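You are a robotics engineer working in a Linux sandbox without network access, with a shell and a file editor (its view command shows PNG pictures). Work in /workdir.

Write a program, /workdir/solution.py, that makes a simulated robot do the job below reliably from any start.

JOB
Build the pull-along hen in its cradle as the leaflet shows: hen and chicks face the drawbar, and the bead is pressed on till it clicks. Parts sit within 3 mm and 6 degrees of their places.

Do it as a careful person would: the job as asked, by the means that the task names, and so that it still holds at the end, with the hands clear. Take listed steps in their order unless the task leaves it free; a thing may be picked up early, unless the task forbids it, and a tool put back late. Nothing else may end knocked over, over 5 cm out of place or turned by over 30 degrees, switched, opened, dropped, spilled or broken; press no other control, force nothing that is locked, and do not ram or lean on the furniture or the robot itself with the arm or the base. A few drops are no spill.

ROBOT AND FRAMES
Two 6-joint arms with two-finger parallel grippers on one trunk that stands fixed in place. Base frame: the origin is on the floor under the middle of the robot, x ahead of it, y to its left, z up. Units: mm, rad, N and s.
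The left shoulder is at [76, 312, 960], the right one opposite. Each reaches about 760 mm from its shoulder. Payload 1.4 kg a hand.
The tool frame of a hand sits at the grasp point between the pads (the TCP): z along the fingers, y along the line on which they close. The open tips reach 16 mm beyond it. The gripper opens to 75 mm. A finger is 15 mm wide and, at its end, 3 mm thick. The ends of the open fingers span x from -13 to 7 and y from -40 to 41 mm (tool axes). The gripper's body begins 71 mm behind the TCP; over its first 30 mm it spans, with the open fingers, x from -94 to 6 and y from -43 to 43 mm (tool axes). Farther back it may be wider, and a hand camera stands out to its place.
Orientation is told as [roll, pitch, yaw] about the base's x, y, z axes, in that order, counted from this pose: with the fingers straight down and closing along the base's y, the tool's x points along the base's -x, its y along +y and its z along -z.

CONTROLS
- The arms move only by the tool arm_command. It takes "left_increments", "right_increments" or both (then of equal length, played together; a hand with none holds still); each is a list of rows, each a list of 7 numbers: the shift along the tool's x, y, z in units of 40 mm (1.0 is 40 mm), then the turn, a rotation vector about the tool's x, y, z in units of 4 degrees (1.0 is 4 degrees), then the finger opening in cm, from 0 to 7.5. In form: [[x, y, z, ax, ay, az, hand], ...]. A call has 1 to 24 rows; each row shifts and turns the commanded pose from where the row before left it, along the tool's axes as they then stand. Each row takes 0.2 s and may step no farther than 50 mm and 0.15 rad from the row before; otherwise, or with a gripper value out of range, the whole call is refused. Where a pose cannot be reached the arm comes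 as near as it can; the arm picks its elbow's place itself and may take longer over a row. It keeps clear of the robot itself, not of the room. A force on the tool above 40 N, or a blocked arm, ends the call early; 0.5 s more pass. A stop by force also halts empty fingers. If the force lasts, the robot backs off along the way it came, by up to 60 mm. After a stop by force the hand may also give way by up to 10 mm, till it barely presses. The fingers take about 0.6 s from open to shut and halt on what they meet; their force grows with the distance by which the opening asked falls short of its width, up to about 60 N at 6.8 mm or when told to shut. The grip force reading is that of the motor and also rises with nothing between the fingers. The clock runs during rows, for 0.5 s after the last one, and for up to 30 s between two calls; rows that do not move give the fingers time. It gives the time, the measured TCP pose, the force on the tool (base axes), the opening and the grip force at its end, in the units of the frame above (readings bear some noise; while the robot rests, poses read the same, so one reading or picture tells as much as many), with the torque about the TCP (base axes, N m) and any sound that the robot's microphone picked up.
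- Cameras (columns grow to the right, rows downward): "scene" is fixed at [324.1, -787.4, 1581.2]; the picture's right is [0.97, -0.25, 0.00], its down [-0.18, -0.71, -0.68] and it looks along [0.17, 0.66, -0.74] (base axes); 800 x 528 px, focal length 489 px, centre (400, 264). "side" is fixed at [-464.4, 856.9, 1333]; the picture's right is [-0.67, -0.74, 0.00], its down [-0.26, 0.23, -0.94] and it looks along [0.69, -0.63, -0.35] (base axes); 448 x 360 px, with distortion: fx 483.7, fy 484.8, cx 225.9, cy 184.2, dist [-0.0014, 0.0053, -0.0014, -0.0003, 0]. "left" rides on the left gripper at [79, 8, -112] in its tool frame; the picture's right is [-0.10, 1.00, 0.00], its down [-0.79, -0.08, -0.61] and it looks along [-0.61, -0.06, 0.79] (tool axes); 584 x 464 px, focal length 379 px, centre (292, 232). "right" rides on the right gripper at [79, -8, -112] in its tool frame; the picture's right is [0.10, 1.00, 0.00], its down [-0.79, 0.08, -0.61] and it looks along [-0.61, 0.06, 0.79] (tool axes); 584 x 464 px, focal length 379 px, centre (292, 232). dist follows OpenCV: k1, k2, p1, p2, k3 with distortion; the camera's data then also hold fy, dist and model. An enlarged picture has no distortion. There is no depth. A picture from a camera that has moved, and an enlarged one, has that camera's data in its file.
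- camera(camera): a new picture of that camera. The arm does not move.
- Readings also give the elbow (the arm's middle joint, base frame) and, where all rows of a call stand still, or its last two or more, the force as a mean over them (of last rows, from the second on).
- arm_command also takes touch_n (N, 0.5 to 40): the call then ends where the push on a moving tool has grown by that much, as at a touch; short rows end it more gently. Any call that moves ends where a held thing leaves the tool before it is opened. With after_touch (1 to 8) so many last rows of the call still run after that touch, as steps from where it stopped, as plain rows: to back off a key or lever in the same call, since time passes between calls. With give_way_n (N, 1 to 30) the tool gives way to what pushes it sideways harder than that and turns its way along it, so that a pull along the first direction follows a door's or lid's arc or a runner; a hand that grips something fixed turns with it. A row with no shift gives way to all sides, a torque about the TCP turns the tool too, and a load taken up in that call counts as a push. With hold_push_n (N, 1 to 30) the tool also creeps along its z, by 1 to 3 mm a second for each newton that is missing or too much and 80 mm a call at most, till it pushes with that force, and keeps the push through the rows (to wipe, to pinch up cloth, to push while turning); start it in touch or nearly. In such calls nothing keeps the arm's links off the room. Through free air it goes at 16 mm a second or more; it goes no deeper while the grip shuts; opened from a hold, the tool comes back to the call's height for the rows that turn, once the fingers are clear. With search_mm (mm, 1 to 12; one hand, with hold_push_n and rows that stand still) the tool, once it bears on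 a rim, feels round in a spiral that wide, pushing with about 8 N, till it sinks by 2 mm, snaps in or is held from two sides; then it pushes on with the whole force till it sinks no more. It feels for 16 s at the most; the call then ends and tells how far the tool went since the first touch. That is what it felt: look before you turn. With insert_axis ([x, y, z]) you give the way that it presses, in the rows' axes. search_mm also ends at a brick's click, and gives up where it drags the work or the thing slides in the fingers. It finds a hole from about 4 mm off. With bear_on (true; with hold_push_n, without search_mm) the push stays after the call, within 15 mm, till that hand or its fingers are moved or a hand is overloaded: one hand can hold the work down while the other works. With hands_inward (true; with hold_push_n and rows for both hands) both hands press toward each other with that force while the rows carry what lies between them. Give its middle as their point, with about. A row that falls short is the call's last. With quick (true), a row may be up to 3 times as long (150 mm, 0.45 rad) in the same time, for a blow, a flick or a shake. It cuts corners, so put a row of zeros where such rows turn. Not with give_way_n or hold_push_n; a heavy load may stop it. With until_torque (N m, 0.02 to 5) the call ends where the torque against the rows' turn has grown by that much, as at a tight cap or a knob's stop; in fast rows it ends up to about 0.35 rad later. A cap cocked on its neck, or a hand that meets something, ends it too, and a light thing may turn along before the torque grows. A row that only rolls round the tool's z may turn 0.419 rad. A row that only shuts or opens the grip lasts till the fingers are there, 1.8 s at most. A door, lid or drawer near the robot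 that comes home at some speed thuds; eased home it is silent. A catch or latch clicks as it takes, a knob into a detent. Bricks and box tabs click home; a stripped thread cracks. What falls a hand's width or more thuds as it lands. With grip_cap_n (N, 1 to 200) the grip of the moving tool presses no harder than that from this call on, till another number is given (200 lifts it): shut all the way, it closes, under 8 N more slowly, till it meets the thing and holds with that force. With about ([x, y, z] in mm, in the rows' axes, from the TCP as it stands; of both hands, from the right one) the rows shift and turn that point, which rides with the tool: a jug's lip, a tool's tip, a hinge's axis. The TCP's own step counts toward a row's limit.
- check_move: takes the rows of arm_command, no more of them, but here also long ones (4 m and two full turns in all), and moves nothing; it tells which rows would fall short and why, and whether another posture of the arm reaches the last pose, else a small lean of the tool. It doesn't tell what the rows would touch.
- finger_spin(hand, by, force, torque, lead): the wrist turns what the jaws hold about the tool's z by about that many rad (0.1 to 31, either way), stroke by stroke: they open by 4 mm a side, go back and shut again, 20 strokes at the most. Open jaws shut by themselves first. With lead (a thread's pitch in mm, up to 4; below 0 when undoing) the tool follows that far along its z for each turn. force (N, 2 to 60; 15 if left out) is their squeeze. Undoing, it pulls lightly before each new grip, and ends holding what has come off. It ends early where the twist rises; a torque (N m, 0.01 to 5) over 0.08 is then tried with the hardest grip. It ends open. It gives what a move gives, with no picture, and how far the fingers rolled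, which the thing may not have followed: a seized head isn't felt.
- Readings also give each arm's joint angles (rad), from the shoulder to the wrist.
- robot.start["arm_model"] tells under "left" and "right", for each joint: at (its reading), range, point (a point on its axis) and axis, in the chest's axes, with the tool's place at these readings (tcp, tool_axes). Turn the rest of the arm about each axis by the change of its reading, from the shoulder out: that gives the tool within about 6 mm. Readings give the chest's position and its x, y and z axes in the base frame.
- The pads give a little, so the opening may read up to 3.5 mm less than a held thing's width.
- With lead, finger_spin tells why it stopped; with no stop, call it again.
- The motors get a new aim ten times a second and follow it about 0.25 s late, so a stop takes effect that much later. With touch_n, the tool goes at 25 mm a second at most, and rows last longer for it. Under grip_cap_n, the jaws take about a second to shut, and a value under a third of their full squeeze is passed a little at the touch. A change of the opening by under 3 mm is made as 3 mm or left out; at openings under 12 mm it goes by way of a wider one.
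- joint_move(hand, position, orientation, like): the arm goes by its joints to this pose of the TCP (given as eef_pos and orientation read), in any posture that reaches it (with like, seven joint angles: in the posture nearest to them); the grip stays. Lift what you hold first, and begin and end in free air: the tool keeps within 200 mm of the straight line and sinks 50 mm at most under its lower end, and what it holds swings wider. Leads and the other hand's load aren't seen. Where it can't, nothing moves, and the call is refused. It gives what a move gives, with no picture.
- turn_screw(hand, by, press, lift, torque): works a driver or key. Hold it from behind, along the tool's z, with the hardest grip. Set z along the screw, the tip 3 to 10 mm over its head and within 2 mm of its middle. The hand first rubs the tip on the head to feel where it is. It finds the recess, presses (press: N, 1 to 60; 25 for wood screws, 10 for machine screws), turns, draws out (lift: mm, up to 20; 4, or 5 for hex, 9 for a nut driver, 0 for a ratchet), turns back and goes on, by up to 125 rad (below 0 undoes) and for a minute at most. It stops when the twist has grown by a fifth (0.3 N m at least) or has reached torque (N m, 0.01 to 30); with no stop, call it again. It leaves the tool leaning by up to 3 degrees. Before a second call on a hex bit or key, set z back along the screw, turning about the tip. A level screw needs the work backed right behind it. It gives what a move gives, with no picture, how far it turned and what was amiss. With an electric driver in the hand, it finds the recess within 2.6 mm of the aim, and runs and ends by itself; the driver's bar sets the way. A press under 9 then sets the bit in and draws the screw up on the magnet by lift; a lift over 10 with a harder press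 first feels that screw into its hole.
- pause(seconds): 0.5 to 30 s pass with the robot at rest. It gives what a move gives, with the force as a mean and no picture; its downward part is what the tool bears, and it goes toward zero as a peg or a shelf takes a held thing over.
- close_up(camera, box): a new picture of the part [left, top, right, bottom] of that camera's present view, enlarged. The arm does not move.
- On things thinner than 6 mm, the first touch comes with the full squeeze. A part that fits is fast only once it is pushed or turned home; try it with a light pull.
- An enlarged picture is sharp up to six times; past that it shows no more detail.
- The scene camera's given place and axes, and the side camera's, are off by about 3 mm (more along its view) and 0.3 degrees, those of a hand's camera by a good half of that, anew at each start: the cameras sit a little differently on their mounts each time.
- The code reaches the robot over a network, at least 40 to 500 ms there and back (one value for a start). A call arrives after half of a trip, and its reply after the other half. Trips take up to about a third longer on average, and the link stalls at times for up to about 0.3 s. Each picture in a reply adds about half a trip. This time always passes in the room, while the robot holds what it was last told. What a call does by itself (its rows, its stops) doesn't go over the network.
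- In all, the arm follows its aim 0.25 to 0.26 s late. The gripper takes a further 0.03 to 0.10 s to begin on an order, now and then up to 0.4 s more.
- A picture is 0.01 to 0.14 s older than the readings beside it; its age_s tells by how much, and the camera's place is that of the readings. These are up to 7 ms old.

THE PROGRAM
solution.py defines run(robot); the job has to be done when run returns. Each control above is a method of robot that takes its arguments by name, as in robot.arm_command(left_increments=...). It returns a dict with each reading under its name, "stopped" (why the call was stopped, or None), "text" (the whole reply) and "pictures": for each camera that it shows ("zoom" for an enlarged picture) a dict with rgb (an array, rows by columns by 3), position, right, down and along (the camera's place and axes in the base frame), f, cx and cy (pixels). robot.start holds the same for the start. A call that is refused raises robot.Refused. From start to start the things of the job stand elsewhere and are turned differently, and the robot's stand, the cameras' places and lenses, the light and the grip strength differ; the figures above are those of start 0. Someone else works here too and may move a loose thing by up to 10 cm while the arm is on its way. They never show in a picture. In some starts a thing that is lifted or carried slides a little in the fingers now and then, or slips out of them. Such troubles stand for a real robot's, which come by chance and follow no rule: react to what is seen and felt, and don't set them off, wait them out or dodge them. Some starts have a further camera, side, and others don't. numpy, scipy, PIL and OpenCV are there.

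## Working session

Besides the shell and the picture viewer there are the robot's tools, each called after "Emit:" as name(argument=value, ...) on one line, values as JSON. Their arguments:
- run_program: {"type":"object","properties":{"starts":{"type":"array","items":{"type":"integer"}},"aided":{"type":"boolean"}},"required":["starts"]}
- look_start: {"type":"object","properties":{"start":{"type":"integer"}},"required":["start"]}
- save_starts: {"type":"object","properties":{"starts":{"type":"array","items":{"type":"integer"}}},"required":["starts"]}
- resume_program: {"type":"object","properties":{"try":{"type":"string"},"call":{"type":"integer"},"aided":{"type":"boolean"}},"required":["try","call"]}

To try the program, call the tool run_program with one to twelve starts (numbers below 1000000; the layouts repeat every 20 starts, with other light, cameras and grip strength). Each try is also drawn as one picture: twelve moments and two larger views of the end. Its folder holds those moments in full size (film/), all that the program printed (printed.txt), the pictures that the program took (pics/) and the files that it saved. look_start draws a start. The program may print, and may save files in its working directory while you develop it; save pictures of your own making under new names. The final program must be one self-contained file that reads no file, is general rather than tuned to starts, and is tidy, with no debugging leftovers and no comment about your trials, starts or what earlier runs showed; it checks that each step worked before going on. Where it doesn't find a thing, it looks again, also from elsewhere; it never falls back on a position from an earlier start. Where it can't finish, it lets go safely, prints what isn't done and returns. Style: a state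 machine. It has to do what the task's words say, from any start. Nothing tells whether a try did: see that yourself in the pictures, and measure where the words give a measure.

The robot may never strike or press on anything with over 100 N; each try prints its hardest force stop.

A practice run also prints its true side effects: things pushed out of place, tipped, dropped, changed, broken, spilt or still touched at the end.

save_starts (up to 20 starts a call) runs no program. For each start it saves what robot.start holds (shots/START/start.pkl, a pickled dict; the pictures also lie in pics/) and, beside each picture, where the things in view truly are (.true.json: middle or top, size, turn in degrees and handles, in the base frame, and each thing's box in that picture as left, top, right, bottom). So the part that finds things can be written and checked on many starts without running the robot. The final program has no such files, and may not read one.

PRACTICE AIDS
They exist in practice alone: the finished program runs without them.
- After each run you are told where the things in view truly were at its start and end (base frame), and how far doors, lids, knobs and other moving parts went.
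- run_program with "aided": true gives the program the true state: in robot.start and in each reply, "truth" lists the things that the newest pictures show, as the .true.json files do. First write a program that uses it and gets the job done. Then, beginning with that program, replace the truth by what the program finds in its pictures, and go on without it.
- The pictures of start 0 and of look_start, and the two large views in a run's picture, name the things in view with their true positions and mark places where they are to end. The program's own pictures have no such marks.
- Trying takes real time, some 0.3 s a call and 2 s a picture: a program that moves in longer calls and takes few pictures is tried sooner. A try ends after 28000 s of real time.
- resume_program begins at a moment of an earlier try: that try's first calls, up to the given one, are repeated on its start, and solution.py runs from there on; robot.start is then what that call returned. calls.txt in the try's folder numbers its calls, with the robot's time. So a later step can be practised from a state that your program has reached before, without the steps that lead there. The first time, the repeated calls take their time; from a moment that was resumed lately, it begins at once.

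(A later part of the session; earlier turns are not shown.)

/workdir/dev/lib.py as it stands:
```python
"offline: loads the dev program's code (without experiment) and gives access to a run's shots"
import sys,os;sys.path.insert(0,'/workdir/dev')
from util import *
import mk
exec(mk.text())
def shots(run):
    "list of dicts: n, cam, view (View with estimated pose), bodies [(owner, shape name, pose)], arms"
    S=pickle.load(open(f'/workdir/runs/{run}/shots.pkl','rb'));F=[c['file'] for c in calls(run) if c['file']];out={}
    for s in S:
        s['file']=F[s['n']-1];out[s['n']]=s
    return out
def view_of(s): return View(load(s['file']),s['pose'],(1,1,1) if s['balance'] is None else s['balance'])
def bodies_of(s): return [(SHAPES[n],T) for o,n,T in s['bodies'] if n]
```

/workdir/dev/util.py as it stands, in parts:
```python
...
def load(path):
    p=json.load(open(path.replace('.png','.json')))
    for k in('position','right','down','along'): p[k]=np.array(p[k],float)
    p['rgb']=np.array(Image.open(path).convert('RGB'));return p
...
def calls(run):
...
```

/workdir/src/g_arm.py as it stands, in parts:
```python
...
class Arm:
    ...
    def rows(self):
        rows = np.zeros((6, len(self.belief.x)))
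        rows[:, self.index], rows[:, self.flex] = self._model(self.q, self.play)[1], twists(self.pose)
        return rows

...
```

```bash
cd /workdir && cat src/m_job.py
```

```text
# ---------------------------------------------------------------- fitting a part

GRIP_FORCE, PAD_GIVE = 45.0, 1.7
ENTRY = 5.0
IN_HAND, SEATED = spread(0.6, 1.5), spread(0.4, 1.0)
ASIDES = 0.9 * np.array([(0, 0), (0, 0), (1, 0), (-1, 0), (0, 1), (0, -1)])
FORCES = (1.5, 3, 5, 8, 12, 17, 22, 27, 32)
SIDEWAYS_FORCE = 12.0


class Fitting:
    """The part in a hand on its way into a seat. Its progress is told in mm short of home."""

    def __init__(self, cell, part, move):
        self.cell, self.part, self.arm, self.seat = cell, part, move.arm, move.seat
        likeness = nearest_likeness(part.kind, move.pose)
        part.put(self.arm, part.local @ inv(likeness), IN_HAND)
        final, out = move.pose @ inv(likeness), self.seat.local_out
        self.stop, self.lean = final[:3, 3] @ out, final[:3, :3]
        self.hover = self.seat.depth + HOVER
        self.front = out * (part.shape.points @ out).min()
        self.planned_hold, self.tries = part.local, 0
        self.arm.heard = ""

    def aim(self, short):
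        """The tool's pose with the part so far short of home."""
        aside = ASIDES[self.tries] @ np.eye(3)[self.seat.local_out == 0]
        return self.seat.pose @ frame(short * self.seat.local_out + aside, self.lean) @ inv(self.part.local)

    @property
    def tip(self):
        """The end of the part that goes in first, in the tool's frame."""
        return place(self.part.local, self.front)

    @property
    def mouth(self):
        return place(self.seat.pose, self.front + self.seat.depth * self.seat.local_out)

    @property
    def short(self):
        return self.seat.misfit(self.part.pose)[0]

    @property
    def slid(self):
        mm, degrees = apart(self.planned_hold, self.part.local)
        return mm > 3 or degrees > 7

    @property
    def arrived(self):
        if self.part.kind == "bead":
            return "snap" in self.arm.heard or "click" in self.arm.heard
        return self.short < self.stop + (1.5 if self.stop or self.seat is not self.seat.whole else 0.7)

    def watch(self):
        self.part.loosen(IN_HAND / 2)
        seen = self.cell.look([self.arm.side, self.arm.other.side], [*stack(self.seat.host), self.part], self.mouth)
        if seen[-1] is False:
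            raise Missing(self.part)

    def advance(self, step, force):
        """Pushes the part on, and tells how far it went."""
        before = self.short
        self.arm.press(self.aim(max(before - step, self.stop - 0.8)), -force * self.seat.out, self.tip, pace=2.5)
        self.seat.host.jostle()
        return before - self.short


# ---------------------------------------------------------------- the job

MOST_SETBACKS = 8


class State(Enum):
    SURVEY = auto()
    CHOOSE = auto()
    REACH = auto()
    GRASP = auto()
    ROUTE = auto()
    APPROACH = auto()
    LINE_UP = auto()
    ENTER = auto()
    PUSH = auto()
    RELEASE = auto()
    CHECK = auto()
    TAMP = auto()
    SQUEEZE = auto()
    INSPECT = auto()
    RECOVER = auto()
    SEARCH = auto()
    PUT_DOWN = auto()
    FINISH = auto()
    DONE = auto()


class Job:
    """The state machine: each state is a method of the same name, which gives the next state."""

    def __init__(self, robot):
        self.cell = Cell(robot)
        self.seats = unpack(self.cell)
        self.setbacks, self.inspections = Counter(), 0
        self.seat = self.part = self.move = self.fitting = self.suspect = self.attempt = None

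    def run(self, state=State.SURVEY):
        while state is not State.DONE:
            try:
                state = getattr(self, state.name.lower())()
            except (Setback, self.cell.robot.Refused) as trouble:
                print(f"{state.name}: {trouble}")
                self.setbacks[self.seat] += 1
                self.suspect = getattr(trouble, "thing", self.suspect)
                state = State.RECOVER if self.setbacks[self.seat] < MOST_SETBACKS + 4 else State.DONE
        left = [seat.name for seat in self.seats if not seat.done]
        print("Not done: " + ", ".join(left) if left else "The hen is built.")

    @property
    def held(self):
        return next((thing for thing in self.cell.things if thing.holder), None)

    def survey(self):
        """Finds the things, and learns the errors of both arms from them."""
        cell, scene = self.cell, self.cell.cameras["scene"]
        roots = [thing for thing in cell.things if thing.parent is None]
        for shot in itertools.chain([(scene, scene.view(cell.robot.start["pictures"]["scene"]))], overviews(cell)):
            if shot[0].parent:
                for node in [shot[0].parent] + [thing for thing in (*roots, cell.chassis) if thing.known]:
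                    cell.measure([shot], node)
            for thing in roots:
                if not thing.found and (thing.kind in FIXTURES or shot[0].parent):
                    find(cell, shot, thing, *next(grounds(cell, thing)))
        return State.CHOOSE

    def best_move(self, parts):
        """The part that is easiest to bring to the seat, and what to do with it first."""
        relays = [seat.perch for seat in self.seats
                  if seat.kind == self.seat.kind and seat.kind in PERCHES and not (seat.part or seat.perch.part)]
        for least in (0.4, -1.0, -2.5):
            best, chosen = Move(), None
            for part in parts:
                move = Routes(self.cell, part, least).first_move(self.seat, relays, best.cost)
                if move.cost < best.cost:
                    best, chosen = move, part
            if chosen:
                return chosen, best
        return None, None

    def choose(self):
        """Takes up the leaflet's next seat."""
        seat = next((seat for seat in self.seats if not seat.done), None)
        if seat is not self.seat:
            for arm in self.cell.arms.values():
                arm.mishaps.clear()
        self.seat, self.fitting = seat, None
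        if self.setbacks[seat] >= MOST_SETBACKS:
            return State.FINISH
        if seat is None:
            return State.INSPECT
        if seat.part and seat.kind in ("pin", "wing") and self.setbacks[seat] % 4 < 3:
            self.part = seat.part
            return State.TAMP if seat.kind == "pin" else State.SQUEEZE
        spare = [thing for thing in self.cell.things
                 if thing.kind == seat.kind and not (thing.seat and thing.seat in self.seats)]
        begun = [thing for thing in spare if not thing.seat or thing.seat.whole in self.seats]
        parts = [seat.part] if seat.part else begun or spare
        lost = [thing for thing in lineage(seat.host) + lineage(parts[0]) if not thing.found]
        if lost:
            self.suspect = lost[0]
            return State.SEARCH
        self.part, self.move = self.best_move([part for part in parts if part.known])
        if self.part is None:
            raise Setback(f"there is no way to bring the {seat.name}")
        return State.REACH

    def grasp_pose(self, back=0.0):
        return self.part.pose @ self.move.grip @ frame(-back * Z)

    def sight(self):
        """Looks at the part that is about to be taken."""
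        arm, nodes = self.move.arm, stack(self.part)
        seen = self.cell.look([arm.side] + [arm.other.side] * bool(self.part.holder), nodes)
        if seen[-1] is False:
            raise Missing(nodes[seen.index(False)])

    def reach(self):
        """Brings the open hand before the part, wherever that is."""
        cell, part, arm = self.cell, self.part, self.move.arm
        if part.holder:
            travel(cell, part.holder, self.move.meeting)
        self.attempt = arm, self.grasp_pose()
        arm.spread_to(self.move.width + TAKING_PLAY)
        travel(cell, arm, self.grasp_pose(BACK_OFF), short=45)
        expected = part.pose
        self.sight()
        if apart(expected, part.pose)[0] > 12 and not part.holder:
            return State.CHOOSE
        travel(cell, arm, self.grasp_pose(BACK_OFF))
        if part.seat and part.seat.hold:
            hold_down(cell, arm.other, -part.seat.hold, [self.grasp_pose(), arm.pose])
        return State.GRASP

    def grasp(self):
        """Closes on the part, frees it from its place or the other hand, and sees how it is held."""
        cell, part, arm = self.cell, self.part, self.move.arm
        giver = part.holder
        arm.settle(self.grasp_pose(BACK_OFF - 8), within=1.5, tries=2)
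        self.sight()
        arm.escape = -BACK_OFF * self.grasp_pose()[:3, 2]
        arm.go(self.grasp_pose(12), pace=6)
        arm.go(self.grasp_pose(3), pace=5)
        if arm.settle(self.grasp_pose(), tries=4) > 3:
            raise Setback(f"the hand does not get to the {part.kind}")
        arm.shut(GRIP_FORCE)
        if abs(arm.gap + PAD_GIVE - self.move.width) > 4:
            raise Setback(f"the {part.kind} is not held as planned")
        arm.escape = None if giver else way_out(part.seat, part.pose)
        part.jostle()
        part.unseat()
        part.put(arm, inv(self.move.grip), spread(1, 3))
        if giver:
            giver.escape = -BACK_OFF * giver.pose[:3, 2]
            giver.spread_to(giver.gap + PAD_GIVE + LEAVING_PLAY)
        arm.get_clear()
        arm.other.get_clear()
        if cell.look([arm.side] + [arm.other.side] * bool(giver), [part]) == [False]:
            raise Missing(part)
        return State.ROUTE

    def route(self):
        """Chooses the next move by how the part lies in the hand."""
        self.part, self.move = self.best_move([self.held])
        if self.part is None:
            self.setbacks[self.seat] += 1
            return State.PUT_DOWN
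        return State.APPROACH if self.move.grip is None else State.REACH

    def approach(self):
        """Brings the part before its seat, with the other hand's camera watching."""
        cell, arm = self.cell, self.move.arm
        fitting = self.fitting = Fitting(cell, self.part, self.move)
        self.attempt = arm, fitting.aim(fitting.stop)
        travel(cell, arm, fitting.aim(fitting.hover), short=20)
        own = unit(cell.cameras[arm.side].pose[:3, 3] - fitting.mouth)
        post_observer(cell, arm.other, fitting.mouth, [self.part, fitting.seat.host],
                      [own, fitting.seat.out + 0.5 * own])
        fitting.watch()
        if fitting.slid:
            return State.ROUTE
        travel(cell, arm, fitting.aim(fitting.hover))
        return State.LINE_UP

    def line_up(self):
        """Corrects the hand until the pictures agree that the part is before the seat."""
        fitting = self.fitting
        arm, seat = fitting.arm, fitting.seat
        for _ in range(3):
            aim = fitting.aim(fitting.hover)
            arm.settle(aim, fitting.tip, within=1.0, tries=3)
            fitting.watch()
            if fitting.slid:
                return State.ROUTE
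            if strides(aim, fitting.aim(fitting.hover)) < 2.5:
                break
        if seat.hold and arm.other.escape is None:
            hold_down(self.cell, arm.other, seat.hold, [arm.pose, fitting.aim(fitting.stop)])
            fitting.watch()
        return State.ENTER

    def enter(self):
        """Puts the part in by the first few mm, or draws it back to try a little to one side."""
        fitting = self.fitting
        arm, seat = fitting.arm, fitting.seat
        arm.escape = (ENTRY + HOVER) * seat.out
        arm.go(fitting.aim(seat.depth + 3), pace=4)
        for _ in range(6):
            arm.go(fitting.aim(seat.depth + 1.5), pace=4)
            if np.linalg.norm(np.cross(arm.miss(fitting.aim(seat.depth), fitting.tip), seat.out)) < 0.5:
                break
        fitting.advance(fitting.short - seat.depth + ENTRY, 2.0 * abs(seat.hold))
        fitting.watch()
        short, aside, _ = seat.misfit(self.part.pose)
        if short < seat.depth - 2.2 and aside < 2.5:
            return State.PUSH
        arm.get_clear()
        fitting.tries += 1
        if fitting.tries == len(ASIDES):
            raise Setback(f"the {seat.kind} does not go in")
        return State.LINE_UP

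    def push(self):
        """Pushes no harder than it takes to bring the part home."""
        fitting = self.fitting
        for force in FORCES:
            if force > SIDEWAYS_FORCE and not fitting.seat.local_out[2]:
                break
            while not fitting.arrived and fitting.advance(4.0, force) > 1.2:
                pass
            if fitting.arrived:
                fitting.watch()
                if fitting.arrived or fitting.slid:
                    break
        return State.RELEASE

    def release(self):
        fitting, part = self.fitting, self.part
        arm, seat, short = fitting.arm, fitting.seat, max(fitting.short, 0)
        arm.relax()
        arm.spread_to(arm.gap + PAD_GIVE + LEAVING_PLAY)
        arm.escape = -BACK_OFF * arm.pose[:3, 2]
        seat.receive(part, SEATED, short)
        part.loosen(spread(0.5 + 0.5 * short * np.abs(seat.local_out), 1.5))
        arm.get_clear()
        seat.host.jostle()
        if part.kind == "bead" and not fitting.arrived:
            raise Setback("the bead did not click")
        return State.CHECK

    def judge(self, seat, sides):
        """Looks whether the part in a seat sits well; None if it cannot be seen."""
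        middle = place(seat.pose, seat.part.shape.middle)
        seen = self.cell.look(sides, stack(seat.part), middle, max(WINDOW, seat.part.shape.radius + 15))[-1]
        if seen is False:
            raise Missing(seat.part)
        short, aside, degrees = seat.misfit(seat.part.pose)
        return seen and bool(short < (1.3 if seat is seat.whole else 4) and aside < 2.2 and degrees < 4.5)

    def check(self):
        """Sees how the part sits now that it has been let go."""
        seat, fitting, self.fitting = self.part.seat, self.fitting, None
        good = self.judge(seat, [*self.cell.arms])
        if good is False and seat is self.seat and fitting and seat.kind in ("pin", "wing"):
            return State.TAMP if seat.kind == "pin" else State.SQUEEZE
        for arm in self.cell.arms.values():
            arm.get_clear()
        if good is False:
            raise Setback(f"the {seat.name} does not sit well")
        seat.done = seat is self.seat
        return State.CHOOSE

    def tamp(self):
        """Presses a pin home with shut fingertips."""
        cell, pin, seat = self.cell, self.part, self.seat
        arm = min(cell.arms.values(), key=lambda arm: (arm.escape is not None, abs(arm.chain.foot[1] - seat.pose[1, 3])))

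        def head():
            return place(pin.pose, pin.shape.points[:, 2].max() * Z)

        pose = bearing_pose(cell, arm, [head()], [arm.other.pose])
        come_to_bear(cell, arm, pose)
        if arm.other.escape is None:
            hold_down(cell, arm.other, seat.hold, [pose])
        cell.look([arm.side], stack(pin))
        tip = fingertip(pose)
        pose = frame(head() - pose[:3, :3] @ tip, pose[:3, :3])
        home = head()[2] - seat.misfit(pin.pose)[0]
        arm.settle(shifted(pose, 3 * Z), tip)
        for force in FORCES[3:]:
            height = place(arm.pose, tip)[2]
            arm.press(shifted(pose, min(height - head()[2] - 2, 0) * Z), -force * Z, tip)
            if force > 20 and place(arm.pose, tip)[2] < home + 0.5:
                break
        seat.receive(pin, SEATED)
        pin.loosen(spread([0, 0, 3], 0))
        arm.get_clear()
        seat.host.jostle()
        return State.CHECK

    def squeeze(self):
        """Presses the wings home between the fingers, across the hen."""
        cell, seat = self.cell, self.seat
        hen = seat.host
        wings = [other for other in self.seats if other.kind == "wing" and other.part]
        flanks = np.array([flank(hen, wings, side) for side in (1, -1)])
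        (high, low), now = flanks.T[0] * [1, -1], flanks.T[1] * [1, -1]
        middle = (high + low + now.sum()) / 4
        grips = squeezing_grips(middle, high - low)
        obstacles = cell.obstacles([wing.part for wing in wings] + [hen])
        opening = 2 * np.abs(now - middle).max() + TAKING_PLAY
        plans = [(*best_grip(grips, [Stop(arm, grips, hen.pose[None], 0, 0 * Z, opening - high + low, obstacles, 0.4)])[:2], arm)
                 for arm in cell.arms.values()]
        cost, grip, arm = min(plans, key=lambda plan: plan[0])
        if np.isinf(cost):
            raise Setback("there is no way to press the wings on")
        for each in cell.arms.values():
            each.get_clear()
        self.part, self.move = hen, Move(cost, arm, grips.frames[grip])
        arm.spread_to(opening)
        travel(cell, arm, self.grasp_pose(BACK_OFF + 10))
        self.sight()
        arm.escape = -(BACK_OFF + 10) * arm.pose[:3, 2]
        arm.go(self.grasp_pose(5), pace=6)
        arm.settle(self.grasp_pose(), tries=3)
        arm.shut(GRIP_FORCE)
        arm.spread_to(arm.gap + PAD_GIVE + TAKING_PLAY)
        for wing in wings:
            wing.receive(wing.part, SEATED)
            wing.part.loosen(spread([2, 0, 0], 0))
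        arm.get_clear()
        hen.jostle()
        self.part = seat.part
        return State.CHECK

    def inspect(self):
        """Looks over the finished toy; whatever is amiss is taken up again."""
        self.inspections += 1
        if self.inspections > 3:
            return State.FINISH
        for side, y in (("left", 90), ("right", -90)):
            seats = [seat for seat in self.seats if (seat.pose[1, 3] - self.cell.chassis.pose[1, 3]) * y > 0]
            post_observer(self.cell, self.cell.arms[side], place(self.cell.chassis.pose, (0, y, 40)),
                          [seat.part for seat in seats], (), (280, 400))
            for seat in seats:
                seat.part.loosen(SEATED / 2)
                seat.done = self.judge(seat, [side, "scene"]) is not False
        return State.FINISH if all(seat.done for seat in self.seats) else State.CHOOSE

    def recover(self):
        """Gets both hands clear after a setback, and finds out what they still hold."""
        cell, part, fitting = self.cell, self.held, self.fitting
        if self.attempt:
            self.attempt[0].mishaps.append(self.attempt[1])
        if part and part.holder.gap < 3:
            self.suspect = part
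            part.put(None, part.pose, STILL)
            part.found, part = False, None
        if part and fitting and fitting.arm.escape is not None and fitting.short < fitting.seat.depth - 3:
            self.suspect = None
            return State.RELEASE
        for arm in sorted(cell.arms.values(), key=lambda arm: arm.aim is not None):
            if arm.opening == 0 and arm.gap > 3 and not (part and part.holder is arm):
                arm.spread_to(arm.gap + PAD_GIVE + TAKING_PLAY)
            arm.get_clear()
        self.fitting = None
        if self.setbacks[self.seat] >= MOST_SETBACKS:
            return State.PUT_DOWN if part else State.FINISH
        if part and self.suspect is part and self.setbacks[self.seat] % 3 == 0:
            return State.PUT_DOWN
        if part:
            self.suspect = None
            return State.ROUTE
        return State.SEARCH if self.suspect else State.CHOOSE

    def search(self):
        cell, thing, self.suspect = self.cell, self.suspect, None
        near = thing.pose[:3, 3] if np.any(thing.base[:2, 3]) or thing.parent else None
        if near is not None:
            near[2] = min(near[2], CHASSIS_TOP)
        if thing.seat:
            thing.seat.done = False
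        thing.unseat()
        if thing is cell.chassis:
            thing = thing.parent
        seats = {thing.origin, self.seat, self.seat and self.seat.kind in PERCHES and self.seat.perch}
        seats = [seat for seat in seats if seat and seat.kind == thing.kind and not seat.part and seat.host.known]
        thing.found = False
        if not search_for(cell, thing, near, seats):
            self.setbacks[self.seat] += 3
            raise Setback(f"the {thing.kind} is nowhere to be seen")
        return State.CHOOSE

    def put_down(self):
        """Lays the held part on the table, to take it anew or to leave it there."""
        part = self.held
        arm = part.holder
        pose = laying_pose(self.cell, part)
        travel(self.cell, arm, shifted(pose, 25 * Z))
        arm.go(pose, pace=5)
        arm.spread_to(arm.gap + PAD_GIVE + TAKING_PLAY)
        part.put(None, part.pose, STILL)
        part.origin, self.suspect, arm.escape = None, part, 50 * Z
        arm.get_clear()
        return State.SEARCH if self.setbacks[self.seat] < MOST_SETBACKS else State.FINISH

    def finish(self):
        for arm in self.cell.arms.values():
            park(self.cell, arm)
        return State.DONE


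def run(robot):
    Job(robot).run()
```

```bash
cd /workdir && cat dev/mk.py; ls dev; dev/b full; wc -l solution.py; cat dev/base.py | head -5; ls runs | tail -3
```

```text
"python3 dev/mk.py exp.py : builds a dev solution.py"
import sys,pickle,os,numpy as np
os.chdir('/workdir')
import glob
def text(extra=()):
    mid=sorted(f[9:] for f in glob.glob('/workdir/src/[i-z]_*.py'))
    P=pickle.load(open('/workdir/dev/params.pkl','rb'));R=lambda f:open('/workdir/'+f).read()
    ps='\nP={'+','.join(f'{k!r}:np.array({np.round(v,3).tolist()})' for k,v in P.items())+'}\n'
    m=R('dev/models.py').replace('FING=','FING0=')
    return ''.join(map(R,['src/a_math.py','src/b_kin.py','src/c_shape.py']))+ps+m+''.join(map(R,['dev/devparts.py','src/e_vision.py','src/f_belief.py','src/g_arm.py','src/h_cell.py',*mid,'dev/rec.py','dev/devhooks.py',*extra]))+'\nTRAYS='+repr(pickle.load(open('/workdir/dev/trays.pkl','rb')))+'\n'
if __name__=='__main__':
    t=text(sys.argv[1:]);compile(t,'solution.py','exec');open('solution.py','w').write(t)
b
base.py
bench.py
brief.py
devhooks.py
devparts.py
diag.py
e_vision_old.py
errfit.py
errfit2.py
exp1.py
exp2.py
exp3.py
exp4.py
exp5.py
exp6.py
exp7.py
exp8.py
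exp9.py
fake.py
findtest.py
fric.py
full.py
hand007.pkl
hand009_2.pkl
hand009_7.pkl
handfit.py
k.py
kin0.py
l
lib.py
mk.py
mktrays.py
models.py
moves.py
opt.py
paints.py
params.pkl
params0.py
params_v1.pkl
plantest.py
play.py
plot.py
rec.py
refit.py
replay_cal.py
scenefit.pkl
shapefit.py
shapeopt.py
show.py
simple.py
stiff.py
t1.py
t10.py
t11.py
t2.py
t3.py
t4.py
t5.py
t6.py
t7.py
t8.py
t9.py
trays.pkl
util.py
why.py
worst.py
xlib.py
2841 solution.py
def traced(name):
    f=getattr(Job,name)
    def g(self):
        t=time.process_time();DEV['tag']=self.cell.robot.tag=name+' '+(self.seat.name if self.seat else '')
        if name=='choose' and DEV.get('ck',1) and hasattr(self.cell.robot,'log'): checkpoint(self,next((s.name for s in self.seats if not s.done),'end'))
017_start3
018_start3
019_start3
```

Emit:
run_program(starts=[3], aided=true)

```text
start 3: the program ran to its end; ended at 45 s after 31 calls; force stops 0; side effects: none; picture: runs/020_start3/film.png
truly, at the start (base frame, mm): red wheel middle [578.0, 312.0, 773.0], turned -109.0 degrees; walnut linchpin middle [515.0, 360.0, 763.0], turned -109.0 degrees; red wheel middle [547.0, 224.0, 773.0], turned -109.0 degrees; walnut linchpin middle [499.0, 315.0, 763.0], turned -109.0 degrees; red wheel middle [644.0, 290.0, 773.0], turned -109.0 degrees; walnut linchpin middle [484.0, 270.0, 763.0], turned -109.0 degrees; red wheel middle [613.0, 201.0, 773.0], turned -109.0 degrees; walnut linchpin middle [468.0, 224.0, 763.0], turned -109.0 degrees; walnut drawbar middle [371.0, 292.0, 745.0], turned -59.0 degrees; wooden hen middle [683.0, -490.0, 816.0], turned -105.0 degrees; walnut wing middle [539.0, -449.0, 764.0], turned -105.0 degrees; walnut wing middle [520.0, -523.0, 764.0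], turned -105.0 degrees; red comb middle [555.0, -385.0, 768.0], turned -105.0 degrees; teal tail feather middle [629.0, -399.0, 786.0], turned -105.0 degrees; orange tail feather middle [611.0, -469.0, 784.0], turned -105.0 degrees; blue tail feather middle [592.0, -541.0, 776.0], turned -105.0 degrees
truly, at the end (base frame, mm): red wheel middle [578.0, 312.0, 773.0], turned -109.0 degrees; walnut linchpin middle [515.0, 360.0, 763.0], turned -109.0 degrees; red wheel middle [547.0, 224.0, 773.0], turned -109.0 degrees; walnut linchpin middle [499.0, 315.0, 763.0], turned -109.0 degrees; red wheel middle [644.0, 290.0, 773.0], turned -109.0 degrees; walnut linchpin middle [484.0, 270.0, 763.0], turned -109.0 degrees; red wheel middle [613.0, 201.0, 773.0], turned -109.0 degrees; walnut linchpin middle [468.0, 224.0, 763.0], turned -109.0 degrees; walnut drawbar middle [371.0, 292.0, 745.0], turned -59.0 degrees; wooden hen middle [683.0, -490.0, 816.0], turned -105.0 degrees; walnut wing middle [539.0, -449.0, 764.0], turned -105.0 degrees; walnut wing middle [520.0, -523.0, 764.0], turned -105.0 degrees; red comb middle [555.0, -385.0, 768.0], turned -105.0 degrees; teal tail feather middle [629.0, -399.0, 786.0], turned -105.0 degrees; orange tail feather middle [611.0, -469.0, 784.0], turned -105.0 degrees; blue tail feather middle [592.0, -541.0, 776.0], turned -105.0 degrees
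```

```bash
cd /workdir && dev/l 020; cat runs/020_start3/printed.txt | tail -20; cat dev/rec.py dev/devhooks.py
```

```text
 found [('cradle', [555.8, -98.4, 796.7], np.float64(0.1)), ('tray1', [582.5, 314.2, 739.9], np.float64(-18.7)), ('tray2', [689.4, -487.7, 740], np.float64(-14.4)), ('bar', [385.5, 277.1, 740.1], np.float64(30.8)), ('bead', [460.9, 113.6, 751.7], np.float64(-4
CHECKPOINT 18 rear right wheel
 -> rear right wheel left cost 10.5 grip w 56.0 dir [0.4 -0.1 -0.8]
GRASP: the hand does not get to the wheel
Not done: rear right wheel, rear left wheel, front right wheel, front left wheel, rear right linchpin, rear left linchpin, front right linchpin, front left linchpin, drawbar, bead, hen, right wing, left wing, blue feather, orange feather, teal feather, comb, f


class Recorder:
    """dev only: logs all calls"""
    def __init__(self, robot):
        self.robot = robot; self.start = robot.start; self.Refused = robot.Refused; self.log = []; self.npic = 0; self.tag = ''
        self.log.append(('start', {}, self.strip(robot.start), '', 0))
    def strip(self, r):
        o = {k: v for k, v in r.items() if k != 'pictures'}
        o['pictures'] = {c: {k: v for k, v in p.items() if k != 'rgb'} for c, p in r.get('pictures', {}).items()}
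        return o
    def __getattr__(self, name):
        def call(**kw):
            import time; t0 = time.time(); r = getattr(self.robot, name)(**kw); r['wall'] = time.time() - t0; r['clock'] = time.time()
            if r.get('pictures'): self.npic += 1
            self.log.append((name, kw, self.strip(r), self.tag, self.npic))
            return r
        return call
    def save(self):
        import pickle
        pickle.dump(self.log, open('calls.pkl', 'wb'))

import sys,pickle,time,os
np.set_printoptions(precision=2,suppress=True,linewidth=220)
def overlay(view,bodies,s=1,which=None,gamma=.75):
    D=Drawing(view,bodies);im=cv2.resize((255*(np.clip(view.rgb,0,255)/255)**gamma).astype(np.uint8),None,fx=s,fy=s,interpolation=cv2.INTER_CUBIC)
    for i in(which if which is not None else range(len(bodies))):
        e=D.edges(i,4,3000)
        for p,o in zip(e['pixel'],e['outline']): cv2.circle(im,tuple(np.round(((p+.5)*s-.5)*16).astype(int)),9,(255,0,255) if o else (0,255,255),-1,cv2.LINE_AA,4)
    return im
def six(v): return np.r_[v[:3],np.degrees(v[3:])]
DEV=dict(n=0,shots=[],save=True,tag='')
def nameof(n): return getattr(n,'kind',None) or getattr(n,'side',None) or getattr(n,'name','?')
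_snap=Cell.snap
def _flush(cell):
    for (cam,view),n,tag,st in DEV.pop('last',[]):
        view.pose=cam.pose if st==[a.read.tobytes() for a in cell.arms.values()] else view.pose
        owners,bodies=cell.bodies(cam)
        DEV['shots'].append(dict(n=n,cam=cam.name,pose=view.pose,balance=cam.balance,tag=tag,bodies=[(nameof(o),next((k for k,v in SHAPES.items() if v is s),None),T) for o,(s,T) in zip(owners,bodies)],
            arms={h:dict(pose=a.pose,read=a.read,gap=a.gap) for h,a in cell.arms.items()}))
def snap(self,name,*zoom):
    shot=_snap(self,name,*zoom);DEV['n']+=1;DEV['cell']=self;shot[1].n=DEV['n']
    DEV.setdefault('last',[]).append((shot,DEV['n'],DEV['tag'],[a.read.tobytes() for a in self.arms.values()]));return shot
Cell.snap=snap
_send=Arm._send
def send(self,rows,**kw):
    if 'cell' in DEV: _flush(DEV['cell'])
    _send(self,rows,**kw)
    tx=self.robot.log[-1][2]['text']
    for l in tx.split('\n'):
        if any(w in l.lower() for w in('sound','click','thud','heard','short','reach')): print('    SAID',l[:200])
Arm._send=send
_fit=Cell.fit
def fit(self,shot,node,*a,**k):
    t=time.process_time();f=_fit(self,shot,node,*a,**k)
    if f.expected>=15: print(f"    #{getattr(shot[1],'n',0)} {shot[0].name} {nameof(node)} exp {f.expected} cnt {f.count} sup {f.support:.2f} sure {f.sureness:.2f} det {f.detail:.2f} d",six(offset(f.start,f.pose)),'sd',six(np.sqrt(np.diag(np.linalg.inv(f.information+f.prior))))[:3],'wide' if a else '')
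    return f
Cell.fit=fit
def devrun(body):
    def run(robot):
        out=sys.stdout;sys.stdout=open('log.txt','w',buffering=1);robot=Recorder(robot)
        try: body(robot)
        except BaseException:
            import traceback;traceback.print_exc(file=sys.stdout);print(traceback.format_exc()[-600:],file=out)
        finally:
            if 'cell' in DEV: _flush(DEV['cell'])
            robot.save();pickle.dump(DEV['shots'],open('shots.pkl','wb'));sys.stdout=out
    return run
def truth_frames(robot):
    d={}
    tr=robot.start['truth'];tr=tr['things'] if isinstance(tr,dict) else tr
    for x in tr: d.setdefault(x['name'],[]).append(x)
    return d
def populate(cell,G):
    flat=on_table
    cell.chassis=cell.add('chassis',cell.add('cradle',None,frame([550.2,-100.1,796.7]),flat(.5,.2)),np.eye(4),spread([.7,.7,.05],[.02,.02,.15]))
    cell.trays={n:cell.add(n,None,np.array(g),flat(.7,.4)) for n,g in zip(TRAY_LAYOUT,G)};cell.parts={}
    for n,tray in cell.trays.items():
        for kind,at,depth in TRAY_LAYOUT[n]:
            s=Seat('tray',kind,tray,at,Z,depth);s.part=cell.add(kind,tray,s.local,spread(.5,1.5));s.part.seat=s;cell.parts.setdefault(kind,[]).append(s.part)
    cell.parts['bar']=[cell.add('bar',None,np.array(G[2]),flat(1,1))]
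    cell.parts['bead']=[cell.add('bead',None,frame([*G[3],740]),flat(6,.01))]
def ori(pitch=0,yaw=0,lean=0):
    return turn(Z,yaw)@turn(Y,-pitch)@turn(X,lean)@HAND_DOWN
def jgo(a,goal,**kw):
    q1,room=a.solve(goal)
    if room<0: print('   OUT OF REACH',room)
    n=int(np.ceil(max(np.abs(q1-a.q).max()/.1,1)))
    a.drive([a.chain.tool(a.q+(q1-a.q)*k/n) for k in range(1,n+1)],pace=40)
class _CP(pickle.Pickler):
    def persistent_id(self,o):
        if isinstance(o,Recorder): return 'robot'
        if isinstance(o,Shape): return 'shape:'+next(k for k,v in SHAPES.items() if v is o)
        if isinstance(o,type) and globals().get(o.__name__) is o: return 'class:'+o.__name__
        if isinstance(o,View): return 'view:'+repr((o.f,o.centre.tolist(),o.width,o.height))
def checkpoint(job,name):
    robot=job.cell.robot;n=DEV.get('base',0)+len(robot.log)-1
    os.makedirs('ck',exist_ok=True);_CP(open(f'ck/{n}.pkl','wb')).dump(job);print('CHECKPOINT',n,name)
def restore(robot,run,n):
    class U(pickle.Unpickler):
        def persistent_load(self,p):
            if p=='robot': return robot
            k,v=p.split(':',1)
            if k=='view':
                f,c,w,h=eval(v);return View(dict(rgb=np.zeros((h,w,3)),f=f,cx=c[0]+.5,cy=c[1]+.5),np.eye(4))
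            return SHAPES[v] if k=='shape' else globals()[v]
    job=U(open(f'/workdir/runs/{run}/ck/{n}.pkl','rb')).load();DEV['base']=n
    for a in job.cell.arms.values():
        if 'left_eef_pos' in robot.start: a.note(robot.start)
    return job
```

```bash
cd /workdir && cat runs/020_start3/log.txt | cut -c1-200 | tail -42; cat src/g_arm.py
```

```text
    #6 left bar exp 175 cnt 95 sup 0.54 sure 0.59 det 0.33 d [ 0.12 -0.43  1.31 -0.29  0.04  0.11] sd [0.32 0.25 1.35] wide
    #6 left bar exp 166 cnt 170 sup 1.00 sure 1.00 det 0.87 d [-1.14  0.82  0.26  0.08 -1.09 -3.91] sd [0.13 0.16 0.57] wide
    #7 left bead exp 62 cnt 43 sup 0.67 sure 0.92 det 0.51 d [-1.76  1.68  0.52  0.62  0.37  0.31] sd [1.96 0.4  1.94] wide
    #7 left bead exp 62 cnt 41 sup 0.65 sure 0.91 det 0.48 d [-1.69  0.1  -0.1   0.46  0.46 -0.16] sd [1.95 0.37 1.94] wide
    #7 left bead exp 70 cnt 52 sup 0.73 sure 0.91 det 0.56 d [-2.05  0.3   0.48  2.05  0.56  0.28] sd [1.93 0.36 1.91] wide
    #8 left left exp 104 cnt 104 sup 0.99 sure 0.99 det 0.70 d [ 0.01 -0.02  0.05 -0.02  0.02 -0.01] sd [0.12 0.12 0.4 ] 
    #8 left cradle exp 119 cnt 112 sup 0.97 sure 0.97 det 0.80 d [-0.06 -2.12  2.12 -0.15 -0.08 -0.2 ] sd [0.73 0.55 0.7 ] 
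    #8 left tray1 exp 349 cnt 148 sup 1.00 sure 1.00 det 1.00 d [ 0.73 -0.02 -0.06 -0.02  0.03 -0.08] sd [0.24 0.18 0.39] 
    #8 left bead exp 33 cnt 25 sup 0.74 sure 0.85 det 0.60 d [ 1.1  -0.32  1.29  0.07 -0.07  0.06] sd [2.54 0.49 2.13] 
    #8 left chassis exp 70 cnt 70 sup 0.99 sure 0.99 det 0.86 d [-0.12  0.16  0.08 -0.01  0.03 -0.03] sd [0.68 0.57 0.6 ] 
    #9 left left exp 105 cnt 105 sup 1.00 sure 1.00 det 0.62 d [-0.    0.    0.03 -0.05 -0.01 -0.03] sd [0.12 0.12 0.36] 
    #9 left cradle exp 205 cnt 186 sup 0.95 sure 0.95 det 0.84 d [ 1.56  1.38  0.28  0.09 -0.05  0.11] sd [0.34 0.22 0.35] 
    #9 left tray1 exp 60 cnt 52 sup 1.00 sure 1.00 det 0.99 d [-0.06  0.11  0.14 -0.03  0.02 -0.03] sd [0.7  0.29 0.72] 
    #9 left tray2 exp 51 cnt 48 sup 0.92 sure 0.92 det 0.85 d [-0.14 -0.09  0.16  0.02  0.04 -0.04] sd [0.58 0.62 0.78] 
    #9 left bead exp 17 cnt 15 sup 1.00 sure 1.00 det 1.00 d [ 1.55 -0.29  1.53 -0.   -0.11 -0.23] sd [1.15 0.44 0.74] 
    #9 left chassis exp 142 cnt 137 sup 0.96 sure 0.96 det 0.93 d [-0.05 -0.01 -0.07  0.02  0.04  0.02] sd [0.32 0.23 0.3 ] 
    #10 right right exp 105 cnt 107 sup 0.99 sure 0.99 det 0.70 d [ 0.12 -0.07 -2.11 -0.01 -0.04 -0.05] sd [0.14 0.12 0.41] 
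    #10 right cradle exp 90 cnt 79 sup 0.98 sure 0.98 det 0.84 d [-8.55  9.13  7.47  1.59  0.58  0.9 ] sd [1.49 1.19 1.46] 
    #10 right tray2 exp 372 cnt 105 sup 1.00 sure 1.00 det 0.99 d [-0.25 -0.97  0.44 -0.06  0.24  0.06] sd [0.48 0.53 0.65] 
    #10 right chassis exp 44 cnt 42 sup 0.95 sure 0.95 det 0.86 d [ 0.17 -0.18  0.06  0.03 -0.03  0.05] sd [0.74 0.56 0.74] 
    #11 right right exp 108 cnt 100 sup 0.93 sure 0.93 det 0.61 d [ 0.   -0.   -0.11 -0.02  0.02  0.01] sd [0.16 0.12 0.37] 
    #11 right cradle exp 24 cnt 26 sup 0.96 sure 0.96 det 0.92 d [ 0.21  0.62  1.88  0.07 -0.12  0.06] sd [1.69 1.5  1.17] 
    #11 right tray2 exp 316 cnt 154 sup 1.00 sure 1.00 det 1.00 d [ 0.25  0.71 -0.46  0.04  0.03  0.15] sd [0.24 0.37 0.39] 
    #12 right right exp 109 cnt 106 sup 0.97 sure 0.97 det 0.62 d [-0.01 -0.01 -0.03  0.02  0.01 -0.01] sd [0.13 0.12 0.34] 
    #12 right cradle exp 261 cnt 65 sup 0.77 sure 0.95 det 0.65 d [ 4.61 -5.87  0.62 -0.58 -0.18 -0.15] sd [0.86 0.4  0.93] 
    #12 right tray1 exp 53 cnt 50 sup 0.98 sure 0.98 det 0.65 d [-0.3  -0.13 -1.09 -0.11 -0.08 -0.01] sd [0.55 0.54 0.63] 
    #12 right chassis exp 170 cnt 164 sup 0.95 sure 0.95 det 0.91 d [-0.83  0.55  0.21 -0.14 -0.02 -0.17] sd [0.29 0.11 0.27] 
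   found [('cradle', [555.8, -98.4, 796.7], np.float64(0.1)), ('tray1', [582.5, 314.2, 739.9], np.float64(-18.7)), ('tray2', [689.4, -487.7, 740.0], np.float64(-14.4)), ('bar', [385.5, 277.1, 740.1], 
CHECKPOINT 18 rear right wheel
== choose [] call 18 pic 12 cpu 6
   -> rear right wheel left cost 10.5 grip w 56.0 dir [ 0.43 -0.15 -0.89]
== reach [rear right wheel] call 18 pic 12 cpu 14
    #13 left tray1 exp 208 cnt 106 sup 1.00 sure 1.00 det 1.00 d [ 0.77  0.6   0.75  0.08 -0.12  0.01] sd [0.82 0.31 0.83] 
    #13 left wheel exp 70 cnt 73 sup 1.00 sure 1.00 det 0.85 d [-0.25  0.   -0.1   0.05  0.07 -0.16] sd [0.46 0.12 0.48] 
== grasp [rear right wheel] call 22 pic 13 cpu 14
    # settle left 1 calls miss 1.2
    #14 left tray1 exp 424 cnt 203 sup 1.00 sure 1.00 det 1.00 d [-0.01  0.21  0.02  0.06  0.03  0.06] sd [0.75 0.31 0.58] 
    #14 left wheel exp 76 cnt 75 sup 0.99 sure 0.99 det 0.85 d [-0.04  0.01 -0.19 -0.03  0.05  0.09] sd [0.45 0.09 0.31] 
    # settle left 4 calls miss 3.5
GRASP: the hand does not get to the wheel
== recover [rear right wheel] call 30 pic 14 cpu 15
Not done: rear right wheel, rear left wheel, front right wheel, front left wheel, rear right linchpin, rear left linchpin, front right linchpin, front left linchpin, drawbar, bead, hen, right wing, le


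# ---------------------------------------------------------------- moving

ARM_FOOT = np.array([60.0, 300.0, 0.0])
MID_POSTURE = np.array([0.3, 0.7, 1.2, 0.9, 1.57, 0.0])
JOINT_ZERO_SIGMA = np.array([1.0, 1.0, 1.0, 2.5, 2.5, 3.0]) * DEGREE
JOINT_WANDER = np.array([0.04, 0.03, 0.03, 0.05, 0.07, 0.06]) * DEGREE
JOINT_SAG = np.array([0.0, 1.05, 0.5, -0.5, 0.0, 0.0]) * DEGREE
JOINT_PLAY = 0.125 * DEGREE
JOINT_STIFFNESS = np.array([420e3, 420e3, 420e3, 14e3, 11.5e3, 10e3])
FLEX, FLEX_DOUBT = 0.17, spread(0.1, 0.07)
FOOT_TILT, WRIST_SAG = -1.75 * DEGREE, 0.85 * DEGREE
ROW_UNITS = np.array([40, 40, 40, 4 * DEGREE, 4 * DEGREE, 4 * DEGREE])
WIDE_OPEN = 75.0


class Setback(Exception):
    """A step did not go as planned."""


class Overload(Setback):
    """An arm was stopped by force."""


class Arm:
    """One arm. Its poses are where the tool truly is: the readings, less the errors learnt so far."""

    def __init__(self, robot, belief, side):
        self.robot, self.belief, self.side = robot, belief, side
        foot = robot.start["chest position"] + ARM_FOOT * [1, 1 if side == "left" else -1, 1]
        self.chain = Chain(side, np.round(foot))
        self.index = belief.add(np.r_[JOINT_WANDER, JOINT_ZERO_SIGMA, np.full(12, 0.35 * DEGREE),
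                                      spread(4, 0.3), spread(1.5, 0.25), spread(1.5, 0.25)])
        self.flex = belief.add(np.zeros(6))
        self.q, self.play, self.other = None, 0.0, None
        self.aim, self.escape, self.mishaps = None, None, []
        self.heard = ""
        self.note(robot.start)
        self.opening, self.home = self.gap, self.q

    def note(self, reply):
        axes = Rotation.from_euler("xyz", reply[self.side + "_orientation"]).as_matrix() @ HAND_DOWN
        self.read = frame(reply[self.side + "_eef_pos"], axes)
        self.gap = reply[self.side + "_finger_gap"]
        q = self.chain.solve(self.read)[0]
        if self.q is not None:
            self.play = np.clip(self.play + q[0] - self.q[0], -JOINT_PLAY, JOINT_PLAY)
            keep = np.exp(-np.abs(q - self.q).max() / 0.15)
            self.belief.fade(self.index[:6], keep, JOINT_WANDER * np.sqrt(1 - keep ** 2))
        self.q = q

    def _model(self, q, play):
        """The true tool frame as seen from the read one, and its twist for each error."""
        x = self.belief.x[self.index]
        _, axes, read = self.chain.joints(q)
        waves = np.array([np.ones(6), np.ones(6), np.sin(q) - np.sin(MID_POSTURE),
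                          np.cos(q) - np.cos(MID_POSTURE)])
        bent = q + JOINT_SAG + (x[:24].reshape(4, 6) * waves).sum(0)
        bent[0] -= play
        bent[4] += WRIST_SAG * (read[1, 2] * -axes[4, 0] + read[0, 2] * axes[4, 1])
        points, axes, T = self.chain.joints(bent)
        screws = np.c_[np.cross(points, axes), axes].T
        mounts = [frame(points[0])] + [frame(points[k], tool_axes(points[k] - points[k - 1], axes[1]))
                                       for k in (2, 4)]
        columns = np.hstack([screws * wave for wave in waves] + [twists(M) for M in mounts])
        twist = columns[:, 24:] @ x[24:] + columns[:, 28] * FOOT_TILT
        true = frame(T[:3, 3] + twist[:3] + np.cross(twist[3:], T[:3, 3]), rot(twist[3:]) @ T[:3, :3])
        return inv(read) @ true, columns

    @property
    def pose(self):
        return nudged(self.read @ self._model(self.q, self.play)[0], self.belief.x[self.flex])

    def rows(self):
        rows = np.zeros((6, len(self.belief.x)))
        rows[:, self.index], rows[:, self.flex] = self._model(self.q, self.play)[1], twists(self.pose)
        return rows

    def pose_at(self, q):
        return self.chain.tool(q) @ self._model(q, 0.0)[0]

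    def reading_for(self, T, play=0.0, rounds=3):
        read = T
        for _ in range(rounds):
            read = T @ inv(self._model(self.chain.solve(read)[0], play)[0])
        return read

    def solve(self, T):
        """Joint readings for a true pose, and the room left to the arm's limits."""
        return self.chain.solve(self.reading_for(T, rounds=2))

    def reach(self, tools):
        """The same, more roughly, for many poses at once."""
        x = self.belief.x[self.index]
        foot = frame(self.chain.foot)
        lean = nudged(foot, x[24:30] + [0, 0, 0, 0, FOOT_TILT, 0]) @ inv(foot)
        return self.chain.solve(inv(lean) @ tools, x[6:12] + JOINT_SAG)

    def _send(self, steps, **options):
        rows = [[*(step / ROW_UNITS), self.opening / 10] for step in steps]
        reply = self.robot.arm_command(**{self.side + "_increments": rows}, **options)
        self.note(reply)
        self.other.note(reply)
        self.heard += reply["text"]
        if reply["stopped"] or "would meet" in reply["text"]:
            self.aim = None
            self._bend(np.zeros(3), 2.0)
            trouble = Overload if "force" in (reply["stopped"] or "") else Setback
            raise trouble(f"the {self.side} arm was stopped: {reply['stopped'] or 'too near the robot'}")

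    def _bend(self, force, doubt):
        """The links bend under a force, which the readings do not show."""
        self.belief.fade(self.flex, 0, FLEX_DOUBT * doubt)
        self.belief.x[self.flex[:3]] = -FLEX * force @ self.read[:3, :3]

    def drive(self, readings, pace=30.0, pressing=False):
        """Moves through poses given as readings, by at most pace mm a row, and comes to rest.

        While pressing, the next move starts from the pose that was asked for, not the one reached.
        """
        here, steps = self.read if self.aim is None else self.aim, []
        for goal in readings:
            distance, angle = apart(here, goal)
            count = int(max(1, np.ceil(max(distance / pace, angle / min(8.0, pace / 4)))))
            way = [between(here, goal, k / count) for k in range(count + 1)]
            steps += [offset(a, b) for a, b in zip(way, way[1:])]
            here = goal
        steps += [np.zeros(6)]
        for first in range(0, len(steps), 24):
            self._send(steps[first:first + 24])
        self.aim = here if pressing else None
        self._bend(np.zeros(3), 3.0 * pressing)

    def go(self, *poses, **how):
        """Moves in straight lines, taking up the play of the first joint where it turns back."""
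        readings, play = [], self.play
        heading = self.q[0] - play
        for T in poses:
            wanted = self.solve(T)[0][0]
            if abs(wanted - heading) > 0.35 * JOINT_PLAY:
                play, heading = JOINT_PLAY * np.sign(wanted - heading), wanted
            readings.append(self.reading_for(T, play))
        self.drive(readings, **how)

    def miss(self, T, point=(0, 0, 0)):
        """How far a point on the tool is from where it would be at T."""
        return place(self.pose, point) - place(T, point)

    def settle(self, T, point=(0, 0, 0), within=0.6, tries=5, pace=10.0):
        """Goes to a pose, and again as long as friction leaves the tool off it."""
        for _ in range(tries):
            if np.linalg.norm(self.miss(T, point)) < within and apart(self.pose, T)[1] < 1.5 * within:
                break
            self.go(T, pace=pace)
        return np.linalg.norm(self.miss(T, point))

    def press(self, T, force, point=(0, 0, 0), pace=6.0):
        """Aims beyond a pose by as much as the joints give when a point on the tool exerts a force."""
        read = self.reading_for(shifted(T, FLEX * force), self.play)
        q = self.chain.solve(read)[0]
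        points, axes, _ = self.chain.joints(q)
        torque = np.cross(axes, place(read, point) - points) @ force
        self.drive([self.chain.tool(q + torque / JOINT_STIFFNESS)], pace=pace, pressing=True)
        self._bend(force, 3.0 + np.linalg.norm(force))

    def relax(self):
        """Stops pressing."""
        if self.aim is not None:
            self.drive([self.reading_for(self.pose, self.play)])

    def get_clear(self):
        """Stops pressing and leaves close quarters by the way noted on entering them."""
        self.relax()
        escape, self.escape = self.escape, None
        if escape is not None:
            self.go(shifted(self.pose, escape), pace=6)

    def spread_to(self, opening):
        self.opening = float(np.clip(opening, 0, WIDE_OPEN))
        self._send([np.zeros(6)], grip_cap_n=200)

    def shut(self, force):
        self.opening = 0.0
        self._send([np.zeros(6)], grip_cap_n=force)
        self._send([np.zeros(6)] * 2)
```

```bash
cd /workdir && cat > dev/calls.py <<'E'
"python3 dev/calls.py RUN first last : compact list of calls"
import sys,pickle,glob,numpy as np
np.set_printoptions(precision=1,suppress=True,linewidth=200)
L=pickle.load(open(glob.glob(f'/workdir/runs/{sys.argv[1]}*/calls.pkl')[0],'rb'))
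a,b=int(sys.argv[2]),int(sys.argv[3]);base=int(sys.argv[4]) if len(sys.argv)>4 else 0
for i,(n,kw,r,tag,npic) in enumerate(L):
    i+=base
    if a<=i<=b:
        if n!='arm_command': print(i,n,kw.get('camera'),'pic',npic);continue
        s='left' if 'left_increments' in kw else 'right';rows=np.array(kw[s+'_increments'])
        print(i,tag[:14],s[0],len(rows),'sum',rows[:,:3].sum(0)*40,rows[:,3:6].sum(0)*4,'op',round(rows[-1,6]*10,1),'->',np.array(r[s+'_eef_pos']),'F',np.array(r[s+'_ft_force']),'gap',r[s+'_finger_gap'],r['stopped'] or '')
E
python3 dev/calls.py 020 18 31; cat dev/show.py | head -30; ls runs/020_start3
```

```text
18 camera right pic 12
19 reach rear rig l 1 sum [0. 0. 0.] [0. 0. 0.] op 66.0 -> [448.8  61.5 892.2] F [-3.3  1.4  0.4] gap 66.0 
20 reach rear rig l 9 sum [-65.7 184.8  77.5] [ -6.9 -17.  -16.4] op 66.0 -> [609.9 183.3 840.8] F [1.4 0.1 2.2] gap 66.0 
21 camera left pic 13
22 reach rear rig l 4 sum [33.8 18.3 20.7] [1.2 5.  2.3] op 66.0 -> [595.8 205.2 806.9] F [-8.1  0.6  0.6] gap 66.0 
23 grasp rear rig l 2 sum [0.2 2.  8.6] [-0.3 -0.  -0.1] op 66.0 -> [599.3 205.2 798.1] F [-6.5  1.   0.9] gap 66.0 
24 camera left pic 14
25 grasp rear rig l 3 sum [-1.1 -1.4  9.6] [-0.1 -0.1  0.1] op 66.0 -> [601.6 203.8 789.8] F [-6.5 -0.4  1.1] gap 66.0 
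26 grasp rear rig l 4 sum [-2.7 -1.  10. ] [-0.2 -0.3  0. ] op 66.0 -> [608.8 200.5 781.9] F [-6.3  2.   0. ] gap 66.0 
27 grasp rear rig l 2 sum [ 0.9 -0.2  2.4] [-0.   0.1 -0.2] op 66.0 -> [608.5 200.1 780.2] F [-0.8  0.1  1.8] gap 66.0 
28 grasp rear rig l 2 sum [0.1 0.2 1. ] [-0.   0.  -0.2] op 66.0 -> [608.  199.8 778.9] F [ 0.8 -0.1  1.1] gap 66.0 
29 grasp rear rig l 2 sum [-0.8  0.8 -0.1] [-0.2  0.   0. ] op 66.0 -> [608.1 200.6 777.5] F [-4.2  0.8 -0.5] gap 66.0 
30 grasp rear rig l 2 sum [-1.6  0.1 -1.3] [0.1 0.  0.1] op 66.0 -> [611.9 199.5 781. ] F [-6.8  1.4  1.6] gap 66.0 
31 recover rear r l 7 sum [  0.9   2.7 -30.1] [-0.1  0.  -0.2] op 66.0 -> [597.7 206.9 803.8] F [-1.6  0.5 -1.2] gap 66.0 
"python3 show.py run out cols scale n[:u0,v0,u1,v1][r] ... ; r = raw"
from lib import *
run,out,cols,s=sys.argv[1],sys.argv[2],int(sys.argv[3]),float(sys.argv[4]);S=shots(run);ims=[]
for a in sys.argv[5:]:
    raw=a.endswith('r');a=a.rstrip('r').split(':');sh=S[int(a[0])];v=view_of(sh)
    im=overlay(v,bodies_of(sh),s,[] if raw else None)
    if a[1:]:
        u0,v0,u1,v1=[int(float(x)*s) for x in a[1].split(',')];im=im[v0:v1,u0:u1].copy()
    cv2.putText(im,f"{a[0]} {sh['cam']}",(4,14),0,.5,(255,255,0),1);ims.append(im)
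tile(ims,cols,out)
calls.pkl
calls.txt
ck
film
film.png
log.txt
pics
printed.txt
shots.pkl
solution.py
```

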